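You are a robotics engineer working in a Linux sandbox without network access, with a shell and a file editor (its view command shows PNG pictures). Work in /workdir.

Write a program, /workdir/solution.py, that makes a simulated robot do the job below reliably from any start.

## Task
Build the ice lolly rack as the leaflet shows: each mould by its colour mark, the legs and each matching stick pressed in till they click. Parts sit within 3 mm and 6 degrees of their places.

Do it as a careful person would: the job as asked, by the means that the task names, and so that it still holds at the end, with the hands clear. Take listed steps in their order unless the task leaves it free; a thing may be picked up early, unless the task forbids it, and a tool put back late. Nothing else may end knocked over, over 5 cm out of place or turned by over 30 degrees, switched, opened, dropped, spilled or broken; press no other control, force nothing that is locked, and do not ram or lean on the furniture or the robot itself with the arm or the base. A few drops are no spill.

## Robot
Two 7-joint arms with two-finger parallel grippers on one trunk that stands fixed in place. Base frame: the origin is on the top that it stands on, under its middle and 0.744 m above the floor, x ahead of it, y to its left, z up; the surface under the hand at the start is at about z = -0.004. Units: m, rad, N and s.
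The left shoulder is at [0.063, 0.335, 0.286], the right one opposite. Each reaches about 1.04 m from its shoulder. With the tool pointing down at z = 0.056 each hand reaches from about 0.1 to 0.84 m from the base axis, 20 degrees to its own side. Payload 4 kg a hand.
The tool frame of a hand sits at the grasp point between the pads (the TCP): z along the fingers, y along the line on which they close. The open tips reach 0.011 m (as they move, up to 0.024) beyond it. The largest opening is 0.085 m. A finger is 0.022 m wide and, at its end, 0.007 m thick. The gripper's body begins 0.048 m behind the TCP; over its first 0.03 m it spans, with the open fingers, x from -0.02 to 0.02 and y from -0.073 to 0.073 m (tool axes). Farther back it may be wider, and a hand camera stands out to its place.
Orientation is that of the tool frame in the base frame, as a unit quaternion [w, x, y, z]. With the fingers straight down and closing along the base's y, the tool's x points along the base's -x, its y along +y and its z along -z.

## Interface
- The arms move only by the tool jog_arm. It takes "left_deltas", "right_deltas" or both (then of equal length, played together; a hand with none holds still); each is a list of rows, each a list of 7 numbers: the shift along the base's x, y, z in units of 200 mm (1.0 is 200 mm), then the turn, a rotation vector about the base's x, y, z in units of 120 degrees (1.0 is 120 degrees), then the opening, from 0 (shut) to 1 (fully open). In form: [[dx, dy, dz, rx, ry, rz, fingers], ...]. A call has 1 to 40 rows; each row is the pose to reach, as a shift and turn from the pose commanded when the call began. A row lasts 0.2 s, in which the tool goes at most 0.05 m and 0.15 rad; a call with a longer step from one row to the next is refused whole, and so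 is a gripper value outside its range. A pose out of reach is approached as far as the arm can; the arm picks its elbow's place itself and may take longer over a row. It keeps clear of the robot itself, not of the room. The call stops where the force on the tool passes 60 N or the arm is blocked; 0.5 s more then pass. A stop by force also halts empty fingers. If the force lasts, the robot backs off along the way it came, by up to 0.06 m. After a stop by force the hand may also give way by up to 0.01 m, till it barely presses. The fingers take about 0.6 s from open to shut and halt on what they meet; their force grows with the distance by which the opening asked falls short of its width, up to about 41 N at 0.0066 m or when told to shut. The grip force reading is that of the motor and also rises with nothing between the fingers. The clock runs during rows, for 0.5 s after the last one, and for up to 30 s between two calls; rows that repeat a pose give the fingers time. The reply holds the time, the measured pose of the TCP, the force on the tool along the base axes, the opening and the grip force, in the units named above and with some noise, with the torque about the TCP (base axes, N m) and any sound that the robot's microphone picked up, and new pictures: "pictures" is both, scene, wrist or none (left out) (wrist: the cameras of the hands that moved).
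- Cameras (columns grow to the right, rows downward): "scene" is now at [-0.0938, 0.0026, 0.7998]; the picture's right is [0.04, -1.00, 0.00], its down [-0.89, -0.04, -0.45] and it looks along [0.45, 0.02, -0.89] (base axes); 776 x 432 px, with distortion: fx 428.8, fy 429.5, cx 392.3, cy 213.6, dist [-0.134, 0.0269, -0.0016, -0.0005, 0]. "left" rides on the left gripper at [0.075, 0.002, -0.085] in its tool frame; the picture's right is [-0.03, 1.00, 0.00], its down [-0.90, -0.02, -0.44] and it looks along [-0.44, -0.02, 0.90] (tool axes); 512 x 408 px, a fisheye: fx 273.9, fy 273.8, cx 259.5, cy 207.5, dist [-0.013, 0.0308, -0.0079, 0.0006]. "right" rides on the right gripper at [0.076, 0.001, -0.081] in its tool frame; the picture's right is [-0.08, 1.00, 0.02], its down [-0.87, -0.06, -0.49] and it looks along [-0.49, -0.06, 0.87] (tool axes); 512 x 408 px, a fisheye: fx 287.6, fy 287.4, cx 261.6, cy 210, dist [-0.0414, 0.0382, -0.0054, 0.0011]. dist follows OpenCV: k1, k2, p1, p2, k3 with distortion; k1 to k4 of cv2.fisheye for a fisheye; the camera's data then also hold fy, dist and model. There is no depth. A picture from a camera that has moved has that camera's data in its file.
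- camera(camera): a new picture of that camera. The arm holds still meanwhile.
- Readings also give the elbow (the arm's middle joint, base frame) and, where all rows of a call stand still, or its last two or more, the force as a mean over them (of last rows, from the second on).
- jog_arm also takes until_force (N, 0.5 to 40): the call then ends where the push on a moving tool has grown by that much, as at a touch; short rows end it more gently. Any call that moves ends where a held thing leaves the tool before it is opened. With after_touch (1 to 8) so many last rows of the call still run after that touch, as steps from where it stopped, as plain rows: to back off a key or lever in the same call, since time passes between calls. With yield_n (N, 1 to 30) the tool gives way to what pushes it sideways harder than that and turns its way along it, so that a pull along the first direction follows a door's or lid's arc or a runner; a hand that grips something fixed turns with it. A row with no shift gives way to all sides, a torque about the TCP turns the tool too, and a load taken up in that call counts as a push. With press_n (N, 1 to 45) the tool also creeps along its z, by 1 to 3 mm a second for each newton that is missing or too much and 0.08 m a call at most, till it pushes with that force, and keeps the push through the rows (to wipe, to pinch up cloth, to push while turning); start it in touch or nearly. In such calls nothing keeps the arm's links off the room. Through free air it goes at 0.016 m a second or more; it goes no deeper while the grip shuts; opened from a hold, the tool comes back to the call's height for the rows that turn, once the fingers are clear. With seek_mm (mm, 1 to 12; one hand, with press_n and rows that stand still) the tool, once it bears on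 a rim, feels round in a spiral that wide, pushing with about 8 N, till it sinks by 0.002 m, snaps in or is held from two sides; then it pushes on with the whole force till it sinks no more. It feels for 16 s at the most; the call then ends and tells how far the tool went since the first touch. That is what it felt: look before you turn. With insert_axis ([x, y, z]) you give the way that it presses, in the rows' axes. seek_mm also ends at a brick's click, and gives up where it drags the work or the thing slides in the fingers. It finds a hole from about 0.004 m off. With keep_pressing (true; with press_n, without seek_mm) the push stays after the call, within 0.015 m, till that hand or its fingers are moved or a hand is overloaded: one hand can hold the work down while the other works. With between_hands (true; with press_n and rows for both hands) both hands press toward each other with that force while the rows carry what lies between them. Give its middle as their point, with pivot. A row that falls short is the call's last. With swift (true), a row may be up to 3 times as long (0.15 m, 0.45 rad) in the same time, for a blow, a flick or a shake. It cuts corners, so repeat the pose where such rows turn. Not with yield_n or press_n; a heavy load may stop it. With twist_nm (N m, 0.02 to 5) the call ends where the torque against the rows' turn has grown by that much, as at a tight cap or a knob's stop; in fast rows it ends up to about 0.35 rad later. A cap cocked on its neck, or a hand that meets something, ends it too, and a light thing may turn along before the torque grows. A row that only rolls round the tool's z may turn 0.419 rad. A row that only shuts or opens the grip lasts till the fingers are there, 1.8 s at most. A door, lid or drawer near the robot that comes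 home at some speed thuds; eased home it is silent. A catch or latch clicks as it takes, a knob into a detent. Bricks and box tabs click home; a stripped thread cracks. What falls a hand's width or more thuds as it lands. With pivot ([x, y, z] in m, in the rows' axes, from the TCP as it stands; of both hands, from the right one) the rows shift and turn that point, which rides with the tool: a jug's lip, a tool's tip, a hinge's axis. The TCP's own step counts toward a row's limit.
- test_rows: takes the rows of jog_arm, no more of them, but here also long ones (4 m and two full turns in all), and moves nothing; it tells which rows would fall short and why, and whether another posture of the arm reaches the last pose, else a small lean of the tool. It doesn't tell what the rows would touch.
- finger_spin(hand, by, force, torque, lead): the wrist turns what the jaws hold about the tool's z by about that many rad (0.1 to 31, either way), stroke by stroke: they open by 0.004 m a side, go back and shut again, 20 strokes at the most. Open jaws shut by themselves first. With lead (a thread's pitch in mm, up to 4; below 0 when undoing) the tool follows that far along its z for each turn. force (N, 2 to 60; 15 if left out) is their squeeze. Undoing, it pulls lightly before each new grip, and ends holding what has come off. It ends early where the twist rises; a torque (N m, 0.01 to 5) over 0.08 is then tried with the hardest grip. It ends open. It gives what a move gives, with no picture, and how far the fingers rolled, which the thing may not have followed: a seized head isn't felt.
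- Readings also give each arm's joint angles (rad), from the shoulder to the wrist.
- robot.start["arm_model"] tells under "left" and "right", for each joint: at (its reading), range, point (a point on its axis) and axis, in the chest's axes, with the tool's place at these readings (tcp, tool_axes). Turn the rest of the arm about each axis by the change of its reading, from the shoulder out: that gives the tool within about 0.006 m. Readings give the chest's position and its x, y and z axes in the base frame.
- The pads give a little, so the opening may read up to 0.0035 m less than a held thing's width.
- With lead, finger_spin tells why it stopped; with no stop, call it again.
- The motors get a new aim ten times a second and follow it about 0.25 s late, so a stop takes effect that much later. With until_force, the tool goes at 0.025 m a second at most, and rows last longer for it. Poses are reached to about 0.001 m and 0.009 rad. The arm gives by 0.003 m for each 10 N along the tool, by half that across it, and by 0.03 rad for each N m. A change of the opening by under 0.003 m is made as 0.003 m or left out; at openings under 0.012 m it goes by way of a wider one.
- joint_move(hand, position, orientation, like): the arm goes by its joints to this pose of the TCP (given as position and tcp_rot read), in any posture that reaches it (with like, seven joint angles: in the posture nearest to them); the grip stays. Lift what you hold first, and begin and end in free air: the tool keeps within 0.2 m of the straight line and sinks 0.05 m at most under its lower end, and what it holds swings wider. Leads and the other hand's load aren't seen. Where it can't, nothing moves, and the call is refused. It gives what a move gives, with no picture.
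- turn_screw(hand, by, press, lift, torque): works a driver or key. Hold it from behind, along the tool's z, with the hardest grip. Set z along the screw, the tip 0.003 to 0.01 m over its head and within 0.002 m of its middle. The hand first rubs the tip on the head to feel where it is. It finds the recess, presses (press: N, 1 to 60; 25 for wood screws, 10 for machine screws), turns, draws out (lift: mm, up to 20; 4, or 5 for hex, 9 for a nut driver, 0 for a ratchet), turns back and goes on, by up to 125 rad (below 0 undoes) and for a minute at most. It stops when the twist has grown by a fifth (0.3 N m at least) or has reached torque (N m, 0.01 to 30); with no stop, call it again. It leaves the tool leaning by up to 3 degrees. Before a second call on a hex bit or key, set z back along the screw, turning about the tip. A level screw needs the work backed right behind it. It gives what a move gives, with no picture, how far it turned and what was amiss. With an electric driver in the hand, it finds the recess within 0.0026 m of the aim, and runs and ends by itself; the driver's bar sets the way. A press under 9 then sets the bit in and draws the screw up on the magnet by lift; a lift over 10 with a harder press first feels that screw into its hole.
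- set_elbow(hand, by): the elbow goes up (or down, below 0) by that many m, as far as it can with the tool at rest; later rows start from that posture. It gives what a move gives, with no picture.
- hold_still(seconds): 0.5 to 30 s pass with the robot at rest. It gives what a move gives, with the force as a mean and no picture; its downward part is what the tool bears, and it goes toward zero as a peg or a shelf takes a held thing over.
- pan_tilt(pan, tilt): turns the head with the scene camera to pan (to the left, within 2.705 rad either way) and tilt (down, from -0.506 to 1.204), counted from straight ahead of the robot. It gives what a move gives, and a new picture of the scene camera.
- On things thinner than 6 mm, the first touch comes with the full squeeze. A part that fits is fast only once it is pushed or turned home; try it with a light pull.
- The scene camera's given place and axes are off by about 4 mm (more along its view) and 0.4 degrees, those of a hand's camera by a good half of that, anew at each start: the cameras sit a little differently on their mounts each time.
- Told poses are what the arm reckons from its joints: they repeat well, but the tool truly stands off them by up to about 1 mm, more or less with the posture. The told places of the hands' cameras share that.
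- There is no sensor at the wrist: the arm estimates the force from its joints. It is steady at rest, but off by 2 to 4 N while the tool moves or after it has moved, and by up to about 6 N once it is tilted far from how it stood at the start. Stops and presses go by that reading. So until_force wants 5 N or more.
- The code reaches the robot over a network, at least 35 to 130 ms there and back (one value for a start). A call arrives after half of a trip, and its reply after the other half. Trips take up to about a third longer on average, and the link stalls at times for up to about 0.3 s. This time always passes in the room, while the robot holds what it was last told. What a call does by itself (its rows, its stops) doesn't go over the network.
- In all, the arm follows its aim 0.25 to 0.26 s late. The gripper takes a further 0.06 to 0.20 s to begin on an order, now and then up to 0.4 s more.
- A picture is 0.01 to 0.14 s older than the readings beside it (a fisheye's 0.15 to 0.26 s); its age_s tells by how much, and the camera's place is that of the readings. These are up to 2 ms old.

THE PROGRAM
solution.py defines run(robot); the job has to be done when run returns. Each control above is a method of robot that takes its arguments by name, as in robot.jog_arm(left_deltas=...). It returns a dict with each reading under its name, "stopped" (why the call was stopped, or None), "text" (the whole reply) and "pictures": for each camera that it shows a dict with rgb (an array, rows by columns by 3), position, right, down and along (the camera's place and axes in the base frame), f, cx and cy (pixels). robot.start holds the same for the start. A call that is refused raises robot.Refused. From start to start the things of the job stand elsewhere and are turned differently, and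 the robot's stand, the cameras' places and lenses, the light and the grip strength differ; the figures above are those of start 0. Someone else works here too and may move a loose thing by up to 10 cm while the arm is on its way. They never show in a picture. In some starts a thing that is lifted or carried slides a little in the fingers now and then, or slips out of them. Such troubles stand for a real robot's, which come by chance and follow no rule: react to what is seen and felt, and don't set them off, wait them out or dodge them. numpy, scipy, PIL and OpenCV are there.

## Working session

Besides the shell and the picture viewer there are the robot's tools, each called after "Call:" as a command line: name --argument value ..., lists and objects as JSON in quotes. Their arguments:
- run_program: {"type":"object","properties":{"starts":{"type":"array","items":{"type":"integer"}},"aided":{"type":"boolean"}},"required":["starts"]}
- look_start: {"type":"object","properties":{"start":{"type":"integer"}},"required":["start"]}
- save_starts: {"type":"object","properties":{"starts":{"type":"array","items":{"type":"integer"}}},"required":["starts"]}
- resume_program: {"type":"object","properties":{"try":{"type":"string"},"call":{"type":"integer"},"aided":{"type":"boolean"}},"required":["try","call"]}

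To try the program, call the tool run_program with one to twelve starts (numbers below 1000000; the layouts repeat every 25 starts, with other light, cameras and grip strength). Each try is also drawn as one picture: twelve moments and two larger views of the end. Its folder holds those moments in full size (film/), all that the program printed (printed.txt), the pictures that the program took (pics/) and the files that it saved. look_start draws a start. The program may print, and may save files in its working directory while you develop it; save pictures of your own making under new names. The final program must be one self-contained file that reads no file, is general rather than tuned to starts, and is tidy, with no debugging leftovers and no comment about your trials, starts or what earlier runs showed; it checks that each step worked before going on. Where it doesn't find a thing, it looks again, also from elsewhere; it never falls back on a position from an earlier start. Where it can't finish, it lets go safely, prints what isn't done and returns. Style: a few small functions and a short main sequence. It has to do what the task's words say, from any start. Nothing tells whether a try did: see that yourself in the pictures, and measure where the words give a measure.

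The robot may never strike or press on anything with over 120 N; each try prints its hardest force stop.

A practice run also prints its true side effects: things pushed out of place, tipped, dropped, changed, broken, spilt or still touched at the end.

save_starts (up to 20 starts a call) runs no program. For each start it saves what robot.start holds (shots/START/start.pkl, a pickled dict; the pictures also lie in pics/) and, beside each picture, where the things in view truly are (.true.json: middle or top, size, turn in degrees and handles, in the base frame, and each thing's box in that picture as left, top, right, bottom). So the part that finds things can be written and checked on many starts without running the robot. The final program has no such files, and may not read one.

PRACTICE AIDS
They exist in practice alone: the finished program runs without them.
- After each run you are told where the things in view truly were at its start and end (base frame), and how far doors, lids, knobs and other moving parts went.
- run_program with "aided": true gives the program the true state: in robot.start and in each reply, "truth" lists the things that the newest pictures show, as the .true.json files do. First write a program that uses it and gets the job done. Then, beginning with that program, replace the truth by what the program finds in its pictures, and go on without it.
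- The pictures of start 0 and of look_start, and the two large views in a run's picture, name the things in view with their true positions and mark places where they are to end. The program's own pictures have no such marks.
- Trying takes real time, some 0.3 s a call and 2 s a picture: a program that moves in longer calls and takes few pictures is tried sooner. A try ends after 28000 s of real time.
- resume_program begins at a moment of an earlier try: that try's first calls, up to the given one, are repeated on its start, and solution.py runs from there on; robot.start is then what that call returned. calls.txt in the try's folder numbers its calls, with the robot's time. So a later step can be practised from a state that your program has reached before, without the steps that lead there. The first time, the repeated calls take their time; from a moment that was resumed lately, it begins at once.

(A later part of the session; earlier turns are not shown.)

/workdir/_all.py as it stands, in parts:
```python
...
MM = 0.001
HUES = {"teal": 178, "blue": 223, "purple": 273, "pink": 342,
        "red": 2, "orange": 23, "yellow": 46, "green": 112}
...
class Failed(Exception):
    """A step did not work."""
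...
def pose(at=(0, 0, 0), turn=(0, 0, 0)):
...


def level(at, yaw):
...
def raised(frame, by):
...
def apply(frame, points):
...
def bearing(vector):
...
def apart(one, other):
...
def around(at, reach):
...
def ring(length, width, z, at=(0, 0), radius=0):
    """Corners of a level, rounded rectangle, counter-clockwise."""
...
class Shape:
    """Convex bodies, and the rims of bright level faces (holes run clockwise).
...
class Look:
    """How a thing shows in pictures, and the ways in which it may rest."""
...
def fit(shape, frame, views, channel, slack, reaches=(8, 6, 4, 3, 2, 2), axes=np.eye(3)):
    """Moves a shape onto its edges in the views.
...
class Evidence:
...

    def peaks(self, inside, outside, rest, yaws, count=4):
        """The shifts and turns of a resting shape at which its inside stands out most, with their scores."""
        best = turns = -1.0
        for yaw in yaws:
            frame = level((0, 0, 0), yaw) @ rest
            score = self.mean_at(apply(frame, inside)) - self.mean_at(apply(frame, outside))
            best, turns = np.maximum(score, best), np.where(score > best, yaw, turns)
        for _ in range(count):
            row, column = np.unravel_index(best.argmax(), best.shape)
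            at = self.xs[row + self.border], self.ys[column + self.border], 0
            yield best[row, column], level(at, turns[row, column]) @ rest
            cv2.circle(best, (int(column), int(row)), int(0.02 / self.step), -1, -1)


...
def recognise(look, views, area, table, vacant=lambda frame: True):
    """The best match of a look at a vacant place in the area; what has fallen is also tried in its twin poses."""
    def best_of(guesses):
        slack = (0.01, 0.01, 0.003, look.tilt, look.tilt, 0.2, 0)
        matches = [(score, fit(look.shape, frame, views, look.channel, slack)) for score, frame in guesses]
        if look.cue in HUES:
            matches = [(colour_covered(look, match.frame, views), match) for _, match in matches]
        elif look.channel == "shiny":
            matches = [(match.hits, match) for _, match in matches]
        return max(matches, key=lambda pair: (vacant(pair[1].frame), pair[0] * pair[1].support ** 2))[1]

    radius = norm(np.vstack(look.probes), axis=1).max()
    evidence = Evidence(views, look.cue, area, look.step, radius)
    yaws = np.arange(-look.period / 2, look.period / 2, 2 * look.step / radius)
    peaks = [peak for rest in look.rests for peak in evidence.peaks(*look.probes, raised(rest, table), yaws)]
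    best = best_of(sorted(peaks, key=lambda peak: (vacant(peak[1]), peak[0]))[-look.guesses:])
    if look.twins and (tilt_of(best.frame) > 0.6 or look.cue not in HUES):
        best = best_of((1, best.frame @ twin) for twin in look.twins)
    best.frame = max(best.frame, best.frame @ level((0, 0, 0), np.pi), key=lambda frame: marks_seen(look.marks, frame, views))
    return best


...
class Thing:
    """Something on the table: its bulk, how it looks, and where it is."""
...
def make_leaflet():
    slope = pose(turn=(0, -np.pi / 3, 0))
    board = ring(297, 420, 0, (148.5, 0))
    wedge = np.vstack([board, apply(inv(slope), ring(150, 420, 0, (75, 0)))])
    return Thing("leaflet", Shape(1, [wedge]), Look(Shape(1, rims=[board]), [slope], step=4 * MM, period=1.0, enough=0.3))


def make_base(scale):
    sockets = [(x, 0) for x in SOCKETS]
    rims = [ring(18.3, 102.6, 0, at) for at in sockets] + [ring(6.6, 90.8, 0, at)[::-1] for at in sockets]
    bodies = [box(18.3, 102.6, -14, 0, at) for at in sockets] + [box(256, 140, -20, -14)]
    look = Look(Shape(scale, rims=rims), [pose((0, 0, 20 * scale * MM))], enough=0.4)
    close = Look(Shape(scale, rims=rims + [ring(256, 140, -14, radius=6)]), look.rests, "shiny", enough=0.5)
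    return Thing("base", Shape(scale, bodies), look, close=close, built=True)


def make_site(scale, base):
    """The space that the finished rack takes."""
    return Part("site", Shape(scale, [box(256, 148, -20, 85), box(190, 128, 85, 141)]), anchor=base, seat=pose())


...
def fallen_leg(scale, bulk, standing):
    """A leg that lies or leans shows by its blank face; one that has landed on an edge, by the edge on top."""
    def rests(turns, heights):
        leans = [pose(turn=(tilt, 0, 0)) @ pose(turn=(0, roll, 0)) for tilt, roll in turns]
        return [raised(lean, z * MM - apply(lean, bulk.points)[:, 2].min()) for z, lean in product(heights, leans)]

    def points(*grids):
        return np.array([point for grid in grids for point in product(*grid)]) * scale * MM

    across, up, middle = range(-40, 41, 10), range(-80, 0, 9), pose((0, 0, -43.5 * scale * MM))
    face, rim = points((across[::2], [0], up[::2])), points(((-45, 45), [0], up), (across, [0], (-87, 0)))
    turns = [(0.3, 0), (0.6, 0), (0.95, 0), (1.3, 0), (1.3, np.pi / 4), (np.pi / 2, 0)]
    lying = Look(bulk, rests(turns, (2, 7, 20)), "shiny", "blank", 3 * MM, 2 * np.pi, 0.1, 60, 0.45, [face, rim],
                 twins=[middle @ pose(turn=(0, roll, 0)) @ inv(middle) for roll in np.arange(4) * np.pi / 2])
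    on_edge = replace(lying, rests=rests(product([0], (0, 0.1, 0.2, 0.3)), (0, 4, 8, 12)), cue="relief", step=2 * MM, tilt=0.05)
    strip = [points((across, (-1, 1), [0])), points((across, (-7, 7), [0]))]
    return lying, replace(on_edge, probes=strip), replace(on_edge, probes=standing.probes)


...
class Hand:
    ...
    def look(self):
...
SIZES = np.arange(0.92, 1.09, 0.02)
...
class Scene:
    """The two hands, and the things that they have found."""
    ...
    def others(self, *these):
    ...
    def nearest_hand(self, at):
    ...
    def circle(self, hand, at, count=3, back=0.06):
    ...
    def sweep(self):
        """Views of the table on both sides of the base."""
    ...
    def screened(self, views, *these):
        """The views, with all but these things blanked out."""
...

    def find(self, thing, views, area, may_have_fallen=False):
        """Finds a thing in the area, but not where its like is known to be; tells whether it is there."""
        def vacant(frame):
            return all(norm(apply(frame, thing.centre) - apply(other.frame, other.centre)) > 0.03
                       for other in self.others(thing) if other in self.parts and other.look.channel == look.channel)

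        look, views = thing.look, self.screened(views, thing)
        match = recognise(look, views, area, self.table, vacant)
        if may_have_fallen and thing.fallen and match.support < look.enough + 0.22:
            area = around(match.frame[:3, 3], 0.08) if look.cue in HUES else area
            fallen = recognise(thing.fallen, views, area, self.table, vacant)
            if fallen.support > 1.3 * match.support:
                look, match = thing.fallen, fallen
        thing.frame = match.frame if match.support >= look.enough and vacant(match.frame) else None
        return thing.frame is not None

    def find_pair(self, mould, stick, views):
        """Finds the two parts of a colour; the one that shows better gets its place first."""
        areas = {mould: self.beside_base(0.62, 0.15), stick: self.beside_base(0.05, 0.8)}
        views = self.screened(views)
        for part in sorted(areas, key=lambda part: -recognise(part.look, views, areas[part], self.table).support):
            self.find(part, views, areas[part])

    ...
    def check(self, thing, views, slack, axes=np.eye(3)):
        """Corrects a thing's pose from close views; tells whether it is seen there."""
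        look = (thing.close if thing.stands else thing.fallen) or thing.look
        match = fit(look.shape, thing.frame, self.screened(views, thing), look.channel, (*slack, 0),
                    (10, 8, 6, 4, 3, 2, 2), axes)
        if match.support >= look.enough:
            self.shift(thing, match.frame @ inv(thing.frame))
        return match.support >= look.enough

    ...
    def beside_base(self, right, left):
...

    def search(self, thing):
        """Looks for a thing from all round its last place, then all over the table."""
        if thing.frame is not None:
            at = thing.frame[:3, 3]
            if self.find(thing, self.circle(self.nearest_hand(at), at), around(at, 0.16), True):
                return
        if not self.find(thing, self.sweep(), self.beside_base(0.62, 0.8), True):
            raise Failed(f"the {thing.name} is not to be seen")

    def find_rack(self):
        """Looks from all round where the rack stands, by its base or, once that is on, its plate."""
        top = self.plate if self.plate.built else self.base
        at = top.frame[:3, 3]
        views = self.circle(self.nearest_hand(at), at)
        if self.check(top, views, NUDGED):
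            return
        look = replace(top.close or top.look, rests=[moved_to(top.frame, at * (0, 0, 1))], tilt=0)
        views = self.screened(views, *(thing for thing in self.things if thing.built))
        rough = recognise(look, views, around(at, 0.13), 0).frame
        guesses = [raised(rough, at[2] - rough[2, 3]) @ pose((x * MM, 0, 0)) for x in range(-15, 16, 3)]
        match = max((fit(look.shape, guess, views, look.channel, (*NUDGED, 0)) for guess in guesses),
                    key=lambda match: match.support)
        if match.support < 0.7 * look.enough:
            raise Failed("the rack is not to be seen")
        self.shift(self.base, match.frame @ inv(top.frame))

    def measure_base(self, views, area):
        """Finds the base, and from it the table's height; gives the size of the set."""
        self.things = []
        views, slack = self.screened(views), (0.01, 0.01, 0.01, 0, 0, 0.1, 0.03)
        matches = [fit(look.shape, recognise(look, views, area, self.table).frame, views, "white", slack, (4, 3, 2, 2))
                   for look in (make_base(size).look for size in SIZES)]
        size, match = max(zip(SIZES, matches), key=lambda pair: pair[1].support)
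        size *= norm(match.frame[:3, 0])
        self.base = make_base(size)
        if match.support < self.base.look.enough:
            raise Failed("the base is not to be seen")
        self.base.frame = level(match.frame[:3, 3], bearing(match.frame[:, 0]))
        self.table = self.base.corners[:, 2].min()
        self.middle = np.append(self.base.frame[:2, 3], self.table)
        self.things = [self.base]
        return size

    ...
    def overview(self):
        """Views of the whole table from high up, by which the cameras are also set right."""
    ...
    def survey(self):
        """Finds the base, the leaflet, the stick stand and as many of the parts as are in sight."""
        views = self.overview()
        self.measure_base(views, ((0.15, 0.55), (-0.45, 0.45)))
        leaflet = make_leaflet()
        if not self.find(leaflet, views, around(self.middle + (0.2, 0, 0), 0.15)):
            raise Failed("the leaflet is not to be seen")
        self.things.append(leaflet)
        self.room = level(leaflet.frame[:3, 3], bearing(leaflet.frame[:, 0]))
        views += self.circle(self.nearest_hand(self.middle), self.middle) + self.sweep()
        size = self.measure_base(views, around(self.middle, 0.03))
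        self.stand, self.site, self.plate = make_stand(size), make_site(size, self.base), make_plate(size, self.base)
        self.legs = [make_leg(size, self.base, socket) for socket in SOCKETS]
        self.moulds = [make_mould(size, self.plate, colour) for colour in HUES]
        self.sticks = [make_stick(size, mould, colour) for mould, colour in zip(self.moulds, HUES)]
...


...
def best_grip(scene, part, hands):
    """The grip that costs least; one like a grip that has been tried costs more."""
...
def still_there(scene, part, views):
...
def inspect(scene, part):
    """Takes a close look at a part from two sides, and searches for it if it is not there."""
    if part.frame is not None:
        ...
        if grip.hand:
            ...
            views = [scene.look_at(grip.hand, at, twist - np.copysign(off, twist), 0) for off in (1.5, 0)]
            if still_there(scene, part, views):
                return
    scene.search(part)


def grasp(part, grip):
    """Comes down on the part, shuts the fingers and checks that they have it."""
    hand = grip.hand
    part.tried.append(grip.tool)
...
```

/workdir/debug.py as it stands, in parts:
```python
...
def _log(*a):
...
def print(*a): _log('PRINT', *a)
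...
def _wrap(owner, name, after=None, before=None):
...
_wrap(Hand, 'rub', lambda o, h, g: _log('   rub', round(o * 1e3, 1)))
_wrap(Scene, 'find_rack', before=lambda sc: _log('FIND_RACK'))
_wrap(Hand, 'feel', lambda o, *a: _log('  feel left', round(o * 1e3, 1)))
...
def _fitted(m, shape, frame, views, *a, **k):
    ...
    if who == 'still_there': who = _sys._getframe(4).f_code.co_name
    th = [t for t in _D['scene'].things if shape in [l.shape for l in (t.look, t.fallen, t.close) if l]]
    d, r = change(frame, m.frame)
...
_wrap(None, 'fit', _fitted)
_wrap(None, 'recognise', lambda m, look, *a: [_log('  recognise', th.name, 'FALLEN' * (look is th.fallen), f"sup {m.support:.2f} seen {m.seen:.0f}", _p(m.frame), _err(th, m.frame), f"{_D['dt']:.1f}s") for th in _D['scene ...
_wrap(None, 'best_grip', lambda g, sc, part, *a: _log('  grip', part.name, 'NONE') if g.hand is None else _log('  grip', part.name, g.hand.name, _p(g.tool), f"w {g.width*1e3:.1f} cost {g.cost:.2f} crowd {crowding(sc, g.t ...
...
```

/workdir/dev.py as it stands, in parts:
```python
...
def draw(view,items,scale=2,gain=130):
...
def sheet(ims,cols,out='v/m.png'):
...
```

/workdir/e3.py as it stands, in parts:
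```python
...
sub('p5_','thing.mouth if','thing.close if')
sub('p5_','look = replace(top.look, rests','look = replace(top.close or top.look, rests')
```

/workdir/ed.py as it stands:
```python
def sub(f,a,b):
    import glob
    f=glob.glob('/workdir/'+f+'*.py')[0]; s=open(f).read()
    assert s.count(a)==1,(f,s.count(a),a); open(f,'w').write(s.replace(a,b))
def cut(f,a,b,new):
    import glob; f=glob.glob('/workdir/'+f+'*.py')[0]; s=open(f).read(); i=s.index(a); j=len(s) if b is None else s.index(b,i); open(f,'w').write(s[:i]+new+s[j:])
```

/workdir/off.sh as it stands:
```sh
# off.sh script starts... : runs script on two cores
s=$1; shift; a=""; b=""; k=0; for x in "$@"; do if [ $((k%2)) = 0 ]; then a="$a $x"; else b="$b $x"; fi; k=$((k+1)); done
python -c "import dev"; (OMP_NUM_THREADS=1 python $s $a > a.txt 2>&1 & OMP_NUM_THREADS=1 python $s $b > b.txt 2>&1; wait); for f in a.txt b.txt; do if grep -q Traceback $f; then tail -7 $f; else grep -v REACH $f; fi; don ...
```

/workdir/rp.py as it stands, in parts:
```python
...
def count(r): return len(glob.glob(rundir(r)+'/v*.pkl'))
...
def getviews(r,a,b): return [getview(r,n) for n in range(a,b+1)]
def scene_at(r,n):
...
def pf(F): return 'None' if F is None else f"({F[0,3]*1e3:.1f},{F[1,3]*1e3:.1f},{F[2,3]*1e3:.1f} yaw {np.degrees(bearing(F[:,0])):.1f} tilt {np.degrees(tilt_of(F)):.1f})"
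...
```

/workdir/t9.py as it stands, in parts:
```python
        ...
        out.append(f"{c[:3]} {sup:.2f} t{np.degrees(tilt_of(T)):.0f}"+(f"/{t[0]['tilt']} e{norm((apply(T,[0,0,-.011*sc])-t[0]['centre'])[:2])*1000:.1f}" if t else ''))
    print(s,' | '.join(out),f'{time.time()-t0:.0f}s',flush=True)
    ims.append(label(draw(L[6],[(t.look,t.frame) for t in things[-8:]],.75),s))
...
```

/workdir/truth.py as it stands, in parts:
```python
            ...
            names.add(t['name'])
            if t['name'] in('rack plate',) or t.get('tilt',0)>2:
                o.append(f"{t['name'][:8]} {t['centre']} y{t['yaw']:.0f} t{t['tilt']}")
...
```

```bash
cd /workdir; cat > t39.py <<'E'
from rp import *
D=sorted(glob.glob('runs/02[5789]_start*'))
for k in map(int,sys.argv[1:]):
    r=D[k][5:]; sc=Scene(Fake); views=sc.screened(getviews(r,1,4)); lf=make_leaflet()
    t0=time.time(); m=recognise(lf.look,views,((0.3,0.8),(-0.5,0.5)),sc.table); dt=time.time()-t0
    ref=scene_at(r,18) if count(r)>17 else None
    room=level(m.frame[:3,3],bearing(m.frame[:,0])); mid=apply(room,(-.18,0,0))
    out=f'{r[-3:]} leaflet {m.support:.2f} '+(f'e{apart(m.frame,ref.things[1].frame)*1e3:.0f}' if ref else pf(m.frame))
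    res=[]
    for size in SIZES:
        b=make_base(size); a=fit(b.look.shape,recognise(b.look,views,around(mid,.13),sc.table).frame,views,'white',(0.01, 0.01, 0.01, 0, 0, 0.1, 0.03),(4,3,2,2))
        c=fit(b.close.shape,a.frame,views,'shiny',(0.003,)*3+(0,0,.03,.01),(3,2,2)); res.append((a.support,c.support,apart(a.frame,ref.base.frame)*1e3 if ref else a.frame[1,3]*1e3))
    res=np.array(res); good=res[:,2]<10
    print(out,'best',res[res[:,0].argmax()].round(2),'good',good.sum(),res[good].max(0)[:2].round(2) if good.any() else '','bad',res[~good].max(0)[:2].round(2) if (~good).any() else '',flush=True)
E
sh off.sh t39.py $(seq 0 47) | sort
```

```text
114 leaflet 0.95 e0 best [0.61 0.8  1.02] good 9 [0.61 0.81] bad 
200 leaflet 0.92 e0 best [0.66 0.77 0.8 ] good 5 [0.66 0.77] bad [0.43 0.59]
201 leaflet 0.88 e0 best [0.59 0.73 2.57] good 7 [0.59 0.75] bad [0.32 0.49]
202 leaflet 0.77 e0 best [0.68 0.75 1.61] good 5 [0.68 0.75] bad [0.53 0.54]
203 leaflet 0.93 e0 best [0.71 0.82 0.7 ] good 9 [0.71 0.82] bad 
204 leaflet 0.94 e0 best [0.68 0.88 0.37] good 9 [0.68 0.88] bad 
205 leaflet 0.86 e0 best [0.63 0.79 0.98] good 3 [0.63 0.79] bad [0.51 0.63]
206 leaflet 0.93 e0 best [0.9  0.87 0.52] good 7 [0.9  0.87] bad [0.65 0.59]
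207 leaflet 0.20 e279 best [  0.41   0.32 280.94] good 0  bad [0.41 0.34]
208 leaflet 0.83 e0 best [0.57 0.71 2.2 ] good 7 [0.57 0.71] bad [0.39 0.49]
209 leaflet 0.89 e0 best [0.62 0.76 0.63] good 6 [0.62 0.77] bad [0.43 0.5 ]
210 leaflet 0.95 e0 best [0.75 0.76 3.71] good 8 [0.75 0.77] bad [0.42 0.49]
211 leaflet 0.95 e0 best [0.65 0.87 0.79] good 6 [0.65 0.87] bad [0.47 0.73]
212 leaflet 0.96 e0 best [0.63 0.84 2.73] good 8 [0.63 0.84] bad [0.43 0.54]
213 leaflet 0.90 e0 best [0.66 0.74 1.48] good 5 [0.66 0.74] bad [0.56 0.63]
215 leaflet 0.89 e0 best [0.59 0.76 1.39] good 4 [0.59 0.76] bad [0.38 0.56]
217 leaflet 0.75 e47 best [0.68 0.83 0.85] good 2 [0.68 0.83] bad [0.46 0.48]
219 leaflet 0.91 e0 best [0.89 0.85 1.13] good 6 [0.89 0.85] bad [0.58 0.6 ]
219 leaflet 0.92 e0 best [0.89 0.86 1.57] good 6 [0.89 0.86] bad [0.6  0.59]
220 leaflet 0.92 e0 best [0.63 0.66 0.56] good 5 [0.63 0.67] bad [0.61 0.73]
220 leaflet 0.93 e0 best [0.62 0.73 0.91] good 4 [0.62 0.74] bad [0.6  0.72]
222 leaflet 0.94 e0 best [0.66 0.84 0.83] good 6 [0.66 0.84] bad [0.48 0.54]
224 leaflet 0.88 e0 best [0.6  0.7  4.74] good 5 [0.6  0.72] bad [0.47 0.54]
224 leaflet 0.89 e0 best [0.58 0.71 4.39] good 5 [0.58 0.71] bad [0.45 0.53]
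300 leaflet 0.93 e0 best [0.65 0.75 2.27] good 3 [0.65 0.75] bad [0.44 0.56]
301 leaflet 0.84 e0 best [0.65 0.78 1.38] good 6 [0.65 0.78] bad [0.41 0.55]
306 leaflet 0.95 e0 best [0.89 0.86 1.36] good 8 [0.89 0.86] bad [0.56 0.59]
308 leaflet 0.94 e0 best [0.63 0.84 0.8 ] good 6 [0.63 0.84] bad [0.34 0.44]
314 leaflet 0.87 e0 best [0.63 0.83 0.56] good 9 [0.63 0.83] bad 
315 leaflet 0.23 (318.0,-411.9,-1.2 yaw 26.1 tilt 60.0) best [   0.45    0.43 -443.34] good 9 [0.45 0.47] bad 
316 leaflet 0.65 e0 best [0.59 0.74 0.66] good 7 [0.59 0.74] bad [0.43 0.51]
317 leaflet 0.91 e0 best [0.73 0.82 1.07] good 6 [0.73 0.82] bad [0.37 0.51]
318 leaflet 0.78 e0 best [0.63 0.73 1.28] good 6 [0.63 0.73] bad [0.4  0.59]
321 leaflet 0.95 e0 best [0.69 0.76 3.1 ] good 7 [0.69 0.76] bad [0.57 0.67]
322 leaflet 0.92 e0 best [0.62 0.78 1.61] good 7 [0.62 0.78] bad [0.5  0.51]
323 leaflet 0.76 e0 best [0.49 0.69 4.58] good 6 [0.49 0.69] bad [0.37 0.58]
401 leaflet 0.95 e0 best [0.66 0.83 0.93] good 7 [0.66 0.83] bad [0.37 0.58]
402 leaflet 0.92 e0 best [0.64 0.75 0.2 ] good 4 [0.64 0.75] bad [0.44 0.54]
403 leaflet 0.96 e0 best [0.66 0.83 1.15] good 9 [0.66 0.83] bad 
405 leaflet 0.78 e0 best [0.67 0.82 2.1 ] good 4 [0.67 0.82] bad [0.55 0.6 ]
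407 leaflet 0.21 e248 best [  0.29   0.23 285.52] good 0  bad [0.29 0.32]
409 leaflet 0.94 e0 best [0.62 0.79 0.39] good 5 [0.62 0.79] bad [0.46 0.55]
410 leaflet 0.94 e0 best [0.74 0.77 3.53] good 6 [0.74 0.77] bad [0.63 0.55]
411 leaflet 0.95 e0 best [0.67 0.84 1.56] good 6 [0.67 0.84] bad [0.48 0.69]
412 leaflet 0.91 e0 best [0.61 0.74 1.65] good 9 [0.61 0.74] bad 
416 leaflet 0.96 e0 best [0.68 0.8  0.8 ] good 8 [0.68 0.8 ] bad [0.28 0.31]
418 leaflet 0.75 e0 best [0.61 0.73 2.37] good 6 [0.61 0.73] bad [0.38 0.62]
421 leaflet 0.84 e0 best [0.73 0.72 3.43] good 7 [0.73 0.72] bad [0.65 0.67]
```

```bash
cd /workdir && python - <<'E'
from rp import *
ims=[]
for r in ('028_start315','025_start207','025_start217'):
    F=scene_at(r,18).things[1].frame if count(r)>17 else None; print(pf(F))
    for v in Scene(Fake).screened(getviews(r,1,4)): ims.append(draw(v,[(make_leaflet().look.shape,F)] if F is not None else [],0.75)[::-1,::-1])
sheet(ims,4)
E
grep -h "recognise leaflet" runs/02[5789]*/log.txt | head -3
```

```text
None
(545.1,132.4,7.3 yaw 4.6 tilt 60.0)
(537.5,46.8,3.8 yaw -3.0 tilt 60.0)
```

View /workdir/v/m.png

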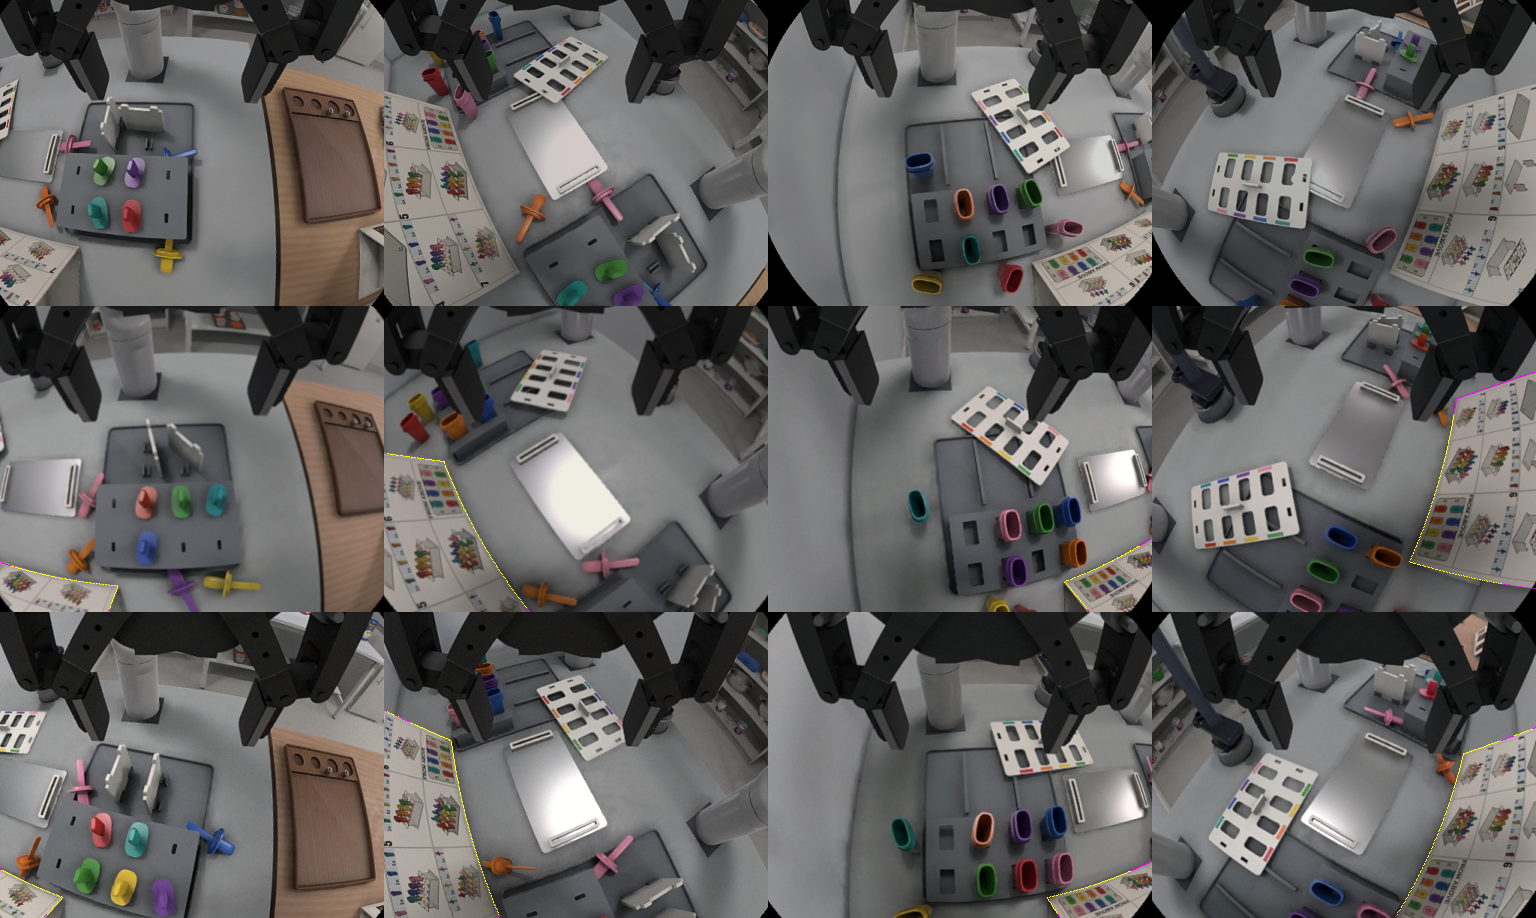

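```bash
cd /workdir && python - <<'E'
from ed import *
sub('p2_','def peaks(self, inside, outside, rest, yaws, count=4):','def peaks(self, inside, outside, rest, yaws, count):')
sub('p2_','''    peaks = [peak for rest in look.rests for peak in evidence.peaks(*look.probes, raised(rest, table), yaws)]
''','''    count = max(4, look.guesses // len(look.rests))
    peaks = [peak for rest in look.rests for peak in evidence.peaks(*look.probes, raised(rest, table), yaws, count)]
''')
E
cat > t39.py <<'E'
from rp import *
D=sorted(glob.glob('runs/02[5789]_start*'))
for k in map(int,sys.argv[1:]):
    r=D[k][5:]; sc=Scene(Fake); views=sc.screened(getviews(r,1,4)); lf=make_leaflet()
    m=recognise(replace(lf.look,guesses=30),views,((0.3,0.8),(-0.5,0.5)),sc.table)
    ref=scene_at(r,18) if count(r)>17 else None
    out=f'{r[-3:]} leaflet {m.support:.2f} '+(f'e{apart(m.frame,ref.things[1].frame)*1e3:.0f}' if ref else pf(m.frame))
    res=[]; t0=time.time()
    for size in SIZES:
        b=make_base(size); a=fit(b.close.shape,recognise(replace(b.close,probes=b.look.probes,guesses=20),views,((0.15, 0.55), (-0.45, 0.45)),sc.table).frame,views,'shiny',(0.01, 0.01, 0.01, 0, 0, 0.1, 0.03),(4,3,2,2))
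        res.append((a.support,apart(a.frame,ref.base.frame)*1e3 if ref else abs(a.frame[1,3]*1e3-70)))
    res=np.array(res); good=res[:,1]<20
    print(out,'best',res[res[:,0].argmax()].round(2),'good',good.sum(),'bad',res[~good].max(0)[:1].round(2) if (~good).any() else '',f'{time.time()-t0:.0f}s',flush=True)
E
python - <<'E'
import glob
D=sorted(glob.glob('/workdir/runs/02[5789]_start*')); print([(k,d[-3:]) for k,d in enumerate(D) if d[-3:] in ('114','200','207','215','217','300','314','315','323','407','220','205')])
E
timeout 570 sh off.sh t39.py 0 1 4 6 7 9 15 24 28 29 35 40 | sort
```

```text
[(0, '114'), (1, '200'), (4, '207'), (6, '215'), (7, '217'), (9, '220'), (15, '205'), (22, '220'), (24, '300'), (28, '314'), (29, '315'), (35, '323'), (40, '407')]
114 leaflet 0.95 e0 best [0.8  1.62] good 9 bad  7s
200 leaflet 0.92 e0 best [0.77 0.59] good 7 bad [0.65] 7s
205 leaflet 0.86 e0 best [0.79 1.16] good 9 bad  5s
207 leaflet 0.93 e0 best [0.76 1.19] good 8 bad [0.45] 6s
215 leaflet 0.89 e0 best [0.76 1.13] good 8 bad [0.51] 6s
217 leaflet 0.86 e0 best [0.83 0.57] good 4 bad [0.54] 5s
220 leaflet 0.93 e0 best [0.74 5.24] good 9 bad  5s
300 leaflet 0.93 e0 best [0.75 1.67] good 8 bad [0.48] 6s
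314 leaflet 0.87 e0 best [0.82 1.19] good 9 bad  6s
315 leaflet 0.75 (537.0,52.0,5.9 yaw 3.3 tilt 60.0) best [ 0.61 28.76] good 1 bad [0.61] 6s
323 leaflet 0.76 e0 best [0.7  5.01] good 8 bad [0.54] 5s
407 leaflet 0.93 e0 best [0.76 1.17] good 8 bad [0.46] 6s
```

```bash
cd /workdir && cat > t40.py <<'E'
from rp import *
D=sorted(glob.glob('runs/02[5789]_start*'))
for k in map(int,sys.argv[1:]):
    r=D[k][5:]; sc=Scene(Fake); views=sc.screened(getviews(r,1,min(17,count(r))))
    T={t['name']:t for v in views for t in v.P['truth']}
    s=np.mean([max(T['rack plate']['size'])/.252, sorted(T['rack plate']['size'])[1]/.148, max(T['rack leg']['size'])/.099]); s1=max(T['rack plate']['size'])/.252
    table=T['rack leg']['centre'][2]-.0495*s-.005
    mid=scene_at(r,18).middle if count(r)>17 else np.array([.36,.05,0])
    slack=(0.01, 0.01, 0.01, 0, 0, 0.1, 0.03); out=f'{r[-3:]} s {s:.3f} {s1:.3f}'
    for kind in ('look','close'):
        res=[]
        for size in SIZES[np.abs(SIZES-s)<0.045]:
            b=make_base(size); L=replace(getattr(b,kind),probes=b.look.probes,guesses=4)
            m=fit(L.shape,recognise(L,views,around(mid,.03),sc.table).frame,views,L.channel,slack,(4,3,2,2)); res.append((m.support,size*norm(m.frame[:3,0]),m))
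        sup,size,m=max(res,key=lambda x:x[0]); out+=f' | {sup:.2f} ds {(size/s-1)*100:+.1f}% dz {(m.frame[2,3]-.02*size-table)*1e3:+.1f} ({m.frame[0,3]*1e3:.1f},{m.frame[1,3]*1e3:.1f})'
    print(out,T.get('lolly rack base',{}).get('centre',''),flush=True)
E
timeout 570 sh off.sh t40.py 0 1 4 6 7 9 15 24 28 29 35 40 12 13 14 16 17 18 19 20 25 26 | sort
```

```text
114 s 1.028 1.028 | 0.62 ds -0.2% dz -0.7 (319.1,94.6) | 0.80 ds +0.0% dz -0.8 (319.2,94.5) 
200 s 1.072 1.071 | 0.73 ds +0.0% dz +0.0 (345.3,-76.7) | 0.79 ds -0.0% dz -0.1 (345.3,-76.7) 
202 s 0.931 0.933 | 0.62 ds -0.1% dz -0.2 (359.4,-136.2) | 0.72 ds -0.3% dz -0.8 (359.4,-136.2) 
203 s 1.000 1.000 | 0.61 ds -0.3% dz -2.3 (372.8,135.3) | 0.78 ds -0.1% dz -2.4 (372.8,135.6) 
204 s 1.017 1.016 | 0.74 ds -0.1% dz -1.1 (311.7,-51.3) | 0.87 ds -0.2% dz -1.2 (311.7,-51.3) 
205 s 1.073 1.075 | 0.74 ds +0.3% dz -2.3 (346.6,-159.8) | 0.83 ds +0.1% dz -2.3 (346.8,-159.6) 
207 s 0.927 0.925 | 0.64 ds -0.6% dz +1.1 (351.8,118.0) | 0.74 ds -0.6% dz +0.8 (352.1,117.9) 
209 s 1.048 1.048 | 0.65 ds +0.1% dz -2.0 (324.4,114.5) | 0.81 ds +0.0% dz -2.0 (324.4,114.5) 
210 s 0.983 0.984 | 0.73 ds +0.3% dz +0.4 (361.9,-195.5) | 0.79 ds +0.1% dz +0.4 (362.0,-195.4) 
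211 s 0.960 0.960 | 0.64 ds +0.1% dz -1.0 (328.1,122.5) | 0.84 ds +0.1% dz -0.5 (327.9,122.5) 
212 s 1.012 1.012 | 0.59 ds -0.2% dz -0.3 (310.0,120.4) | 0.76 ds +0.1% dz -1.5 (310.0,119.9) 
213 s 1.012 1.012 | 0.58 ds -0.5% dz +0.3 (250.8,-235.8) | 0.64 ds -0.7% dz -1.1 (250.3,-236.0) 
215 s 0.947 0.944 | 0.58 ds -0.9% dz +0.1 (343.5,40.7) | 0.74 ds -0.7% dz -0.3 (343.3,40.7) 
217 s 1.020 1.020 | 0.69 ds +0.2% dz -0.1 (344.8,56.5) | 0.80 ds +0.0% dz +0.2 (344.7,56.7) 
220 s 0.960 0.960 | 0.67 ds +0.2% dz -1.4 (236.8,-251.2) | 0.81 ds +0.1% dz -1.5 (236.6,-251.0) 
300 s 1.072 1.071 | 0.69 ds -0.1% dz -0.7 (344.9,-77.1) | 0.76 ds -0.2% dz -0.6 (344.6,-77.2) 
301 s 0.938 0.937 | 0.72 ds +0.0% dz -0.0 (354.6,111.8) | 0.80 ds -0.6% dz +0.6 (354.7,111.4) 
306 s 1.062 1.063 | 0.87 ds -0.0% dz -0.4 (338.5,67.6) | 0.85 ds -0.1% dz -0.9 (338.4,67.7) 
314 s 1.028 1.028 | 0.63 ds +0.3% dz -1.2 (319.6,94.7) | 0.77 ds +0.0% dz -1.5 (319.2,94.9) 
315 s 0.947 0.944 | 0.60 ds -0.1% dz +1.4 (344.3,40.3) | 0.68 ds -0.5% dz +2.2 (344.3,39.8) 
323 s 1.007 1.004 | 0.48 ds -0.4% dz +1.9 (319.2,-68.5) | 0.63 ds -0.1% dz -0.9 (318.0,-68.1) 
407 s 0.927 0.925 | 0.65 ds -0.4% dz -0.0 (351.7,116.7) | 0.82 ds -0.2% dz -0.3 (351.4,116.9) 
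```

```bash
cd /workdir && cat > e10.py <<'E'
from ed import *
cut('p3_','    look = Look(Shape(scale, rims=rims), [pose((0, 0, 20','def make_site','''    look = Look(Shape(scale, rims=rims + [ring(256, 140, -14, radius=6)]), [pose((0, 0, 20 * scale * MM))], "shiny", enough=0.5)
    return Thing("base", Shape(scale, bodies), look, built=True)


''')
sub('p3_','''    return Thing("leaflet", Shape(1, [wedge]), Look(Shape(1, rims=[board]), [slope], step=4 * MM, period=1.0, enough=0.3))
''','''    look = Look(Shape(1, rims=[board]), [slope], step=4 * MM, period=1.0, guesses=40, enough=0.4)
    return Thing("leaflet", Shape(1, [wedge]), look)
''')
sub('p3_','0.1, 60, 0.45, [face','0.1, 60, 0.5, [face')
sub('p5_','replace(top.close or top.look, rests','replace(top.look, rests')
cut('p5_','    def measure_base','        self.base.frame = level(match','''    def measure_base(self, views, reach):
        """Finds the base, and from it the table's height; gives the size of the set."""
        self.things = []
        views, area, slack = self.screened(views), around(self.middle, reach), (0.01, 0.01, 0.01, 0, 0, 0.1, 0.03)
        matches = [fit(look.shape, recognise(look, views, area, self.table).frame, views, look.channel, slack, (4, 3, 2, 2))
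                   for look in (make_base(size).look for size in SIZES)]
        size, match = max(zip(SIZES, matches), key=lambda pair: pair[1].support)
        size *= norm(match.frame[:3, 0])
        self.base = make_base(size)
        if match.support < self.base.look.enough:
            raise Failed("the base is not to be seen")
''')
cut('p5_','        views = self.overview()\n','        self.stand, self.site','''        views, leaflet = self.overview(), make_leaflet()
        if not self.find(leaflet, views, ((0.3, 0.8), (-0.5, 0.5))):
            raise Failed("the leaflet is not to be seen")
        self.room = level(leaflet.frame[:3, 3], bearing(leaflet.frame[:, 0]))
        self.middle = apply(self.room, (-0.18, 0, 0))
        self.measure_base(views, 0.13)
        self.things.append(leaflet)
        views += self.circle(self.nearest_hand(self.middle), self.middle) + self.sweep()
        size = self.measure_base(views, 0.03)
''')
sub('p5_','"""Finds the base, the leaflet, the stick stand','"""Finds the leaflet, the base in front of it, the stick stand')
cut('p5_','    def find(self','    def find_pair','''    def find(self, thing, views, area, may_have_fallen=False):
        """Finds a thing in the area, but not where its like is known to be; tells how surely, from 1 up, or gives 0."""
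        def vacant(frame):
            return all(norm(apply(frame, thing.centre) - apply(other.frame, other.centre)) > 0.03
                       for other in self.others(thing) if other in self.parts and other.look.channel == thing.look.channel)

        look, views = thing.look, self.screened(views, thing)
        match, coloured = recognise(look, views, area, self.table, vacant), look.cue in HUES
        for fallen in thing.fallen if may_have_fallen and match.support < look.enough + 0.22 else ():
            rival = recognise(fallen, views, around(match.frame[:3, 3], 0.08) if coloured else area, self.table, vacant)
            if rival.support > (1.3 if coloured else 1) * match.support:
                look, match = fallen, rival
        thing.frame = match.frame if match.support >= look.enough and vacant(match.frame) else None
        return 0 if thing.frame is None else match.support / look.enough

''')
sub('p5_','look = (thing.close if thing.stands else thing.fallen) or thing.look','look = (thing.close or thing.look) if thing.stands else thing.fallen[0]')
cut('p5_','    def search(self','    def find_rack','''    def search(self, part):
        """Looks for a part from all round its last place and, unless it is surely there, all over the table."""
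        views = []
        if part.frame is not None:
            at = part.frame[:3, 3]
            views = self.circle(self.nearest_hand(at), at)
            if self.find(part, views, around(at, 0.16), True) > 1.25:
                return
        if not self.find(part, views + self.sweep(), self.beside_base(0.62, 0.8), True):
            raise Failed(f"the {part.name} is not to be seen")

    def refresh(self, *known):
        """Looks over the table for where the loose things are now."""
        views = self.sweep()
        for thing in self.others(*known, *(hand.part for hand in self.hands)):
            last = thing.frame
            if not thing.built and not self.find(thing, views, around(last[:3, 3], 0.12)):
                thing.frame = last

''')
sub('p7_','''            if still_there(scene, part, views):
                return
    scene.search(part)
''','''            if still_there(scene, part, views):
                return
    last = part.frame
    scene.search(part)
    strayed = last is not None and not part.tried and apart(last, part.frame) > 0.015
    if strayed or not best_grip(scene, part, scene.free_hands).hand:
        scene.refresh(part)
''')
sub('p7_','''"""Takes a close look at a part from two sides, and searches for it if it is not there."""''','''"""Takes a close look at a part from two sides; if it is not there, searches for it, and for what else has moved."""''')
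sub('debug','for l in (t.look, t.fallen, t.close) if l]','for l in (t.look, *t.fallen, t.close) if l]')
sub('debug',"'FALLEN' * (look is th.fallen)","'FALLEN' * (look is not th.look)")
sub('debug',"if look is th.look or look is th.fallen])","if any(look is l for l in (th.look, *th.fallen))])")
sub('debug',"_wrap(Scene, 'find_rack'","_wrap(Scene, 'refresh', before=lambda sc, *a: _log('REFRESH'))\n_wrap(Scene, 'find_rack'")
E
python e10.py; cat > t39.py <<'E'
from rp import *
D=sorted(glob.glob('runs/02[5789]_start*'))
for k in map(int,sys.argv[1:]):
    r=D[k][5:]; sc=Scene(Fake); views=getviews(r,1,4); lf=make_leaflet(); t0=time.time()
    f=sc.find(lf,views,((0.3,0.8),(-0.5,0.5)))
    ref=scene_at(r if count(r)>17 else '025_start215',18)
    sc.middle=apply(level(lf.frame[:3,3],bearing(lf.frame[:,0])),(-.18,0,0))
    try: s=sc.measure_base(views,.13); print(f'{r[-3:]} L{f:.1f} e{apart(lf.frame,ref.things[1].frame)*1e3:.0f} B e{apart(sc.base.frame,ref.base.frame)*1e3:.0f} {time.time()-t0:.0f}s',flush=True)
    except Failed as e: print(r,e)
E
timeout 570 sh off.sh t39.py $(seq 0 47) | sort | paste - - - - - -
```

```text
114 L2.4 e0 B e2 6s	200 L2.3 e0 B e1 5s	201 L2.2 e0 B e6 5s	202 L1.9 e0 B e3 5s	203 L2.3 e0 B e1 5s	204 L2.3 e0 B e0 5s
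205 L2.1 e0 B e1 5s	206 L2.3 e0 B e1 5s	207 L2.3 e0 B e1 5s	208 L2.1 e0 B e1 5s	209 L2.2 e0 B e1 5s	210 L2.4 e0 B e1 5s
211 L2.4 e0 B e1 6s	212 L2.4 e0 B e2 5s	213 L2.2 e0 B e4 5s	215 L2.2 e0 B e1 5s	217 L2.1 e0 B e1 5s	219 L2.3 e0 B e2 5s
219 L2.3 e0 B e2 5s	220 L2.3 e0 B e5 5s	220 L2.3 e0 B e5 5s	222 L2.3 e0 B e1 5s	224 L2.2 e0 B e2 4s	224 L2.2 e0 B e2 5s
300 L2.3 e0 B e2 5s	301 L2.1 e0 B e1 5s	306 L2.4 e0 B e2 5s	308 L2.4 e0 B e1 5s	314 L2.2 e0 B e1 5s	315 L1.9 e3 B e2 5s
316 L1.6 e0 B e0 5s	317 L2.3 e0 B e1 5s	318 L1.9 e0 B e0 5s	321 L2.4 e0 B e2 5s	322 L2.3 e0 B e1 6s	323 L1.9 e0 B e5 5s
401 L2.4 e0 B e1 6s	402 L2.3 e0 B e1 5s	403 L2.4 e0 B e1 5s	405 L2.0 e0 B e3 5s	407 L2.3 e0 B e1 5s	409 L2.3 e0 B e1 5s
410 L2.3 e0 B e1 5s	411 L2.4 e0 B e2 5s	412 L2.3 e0 B e1 6s	416 L2.4 e0 B e1 6s	418 L1.9 e0 B e3 5s	421 L2.1 e0 B e1 5s
```

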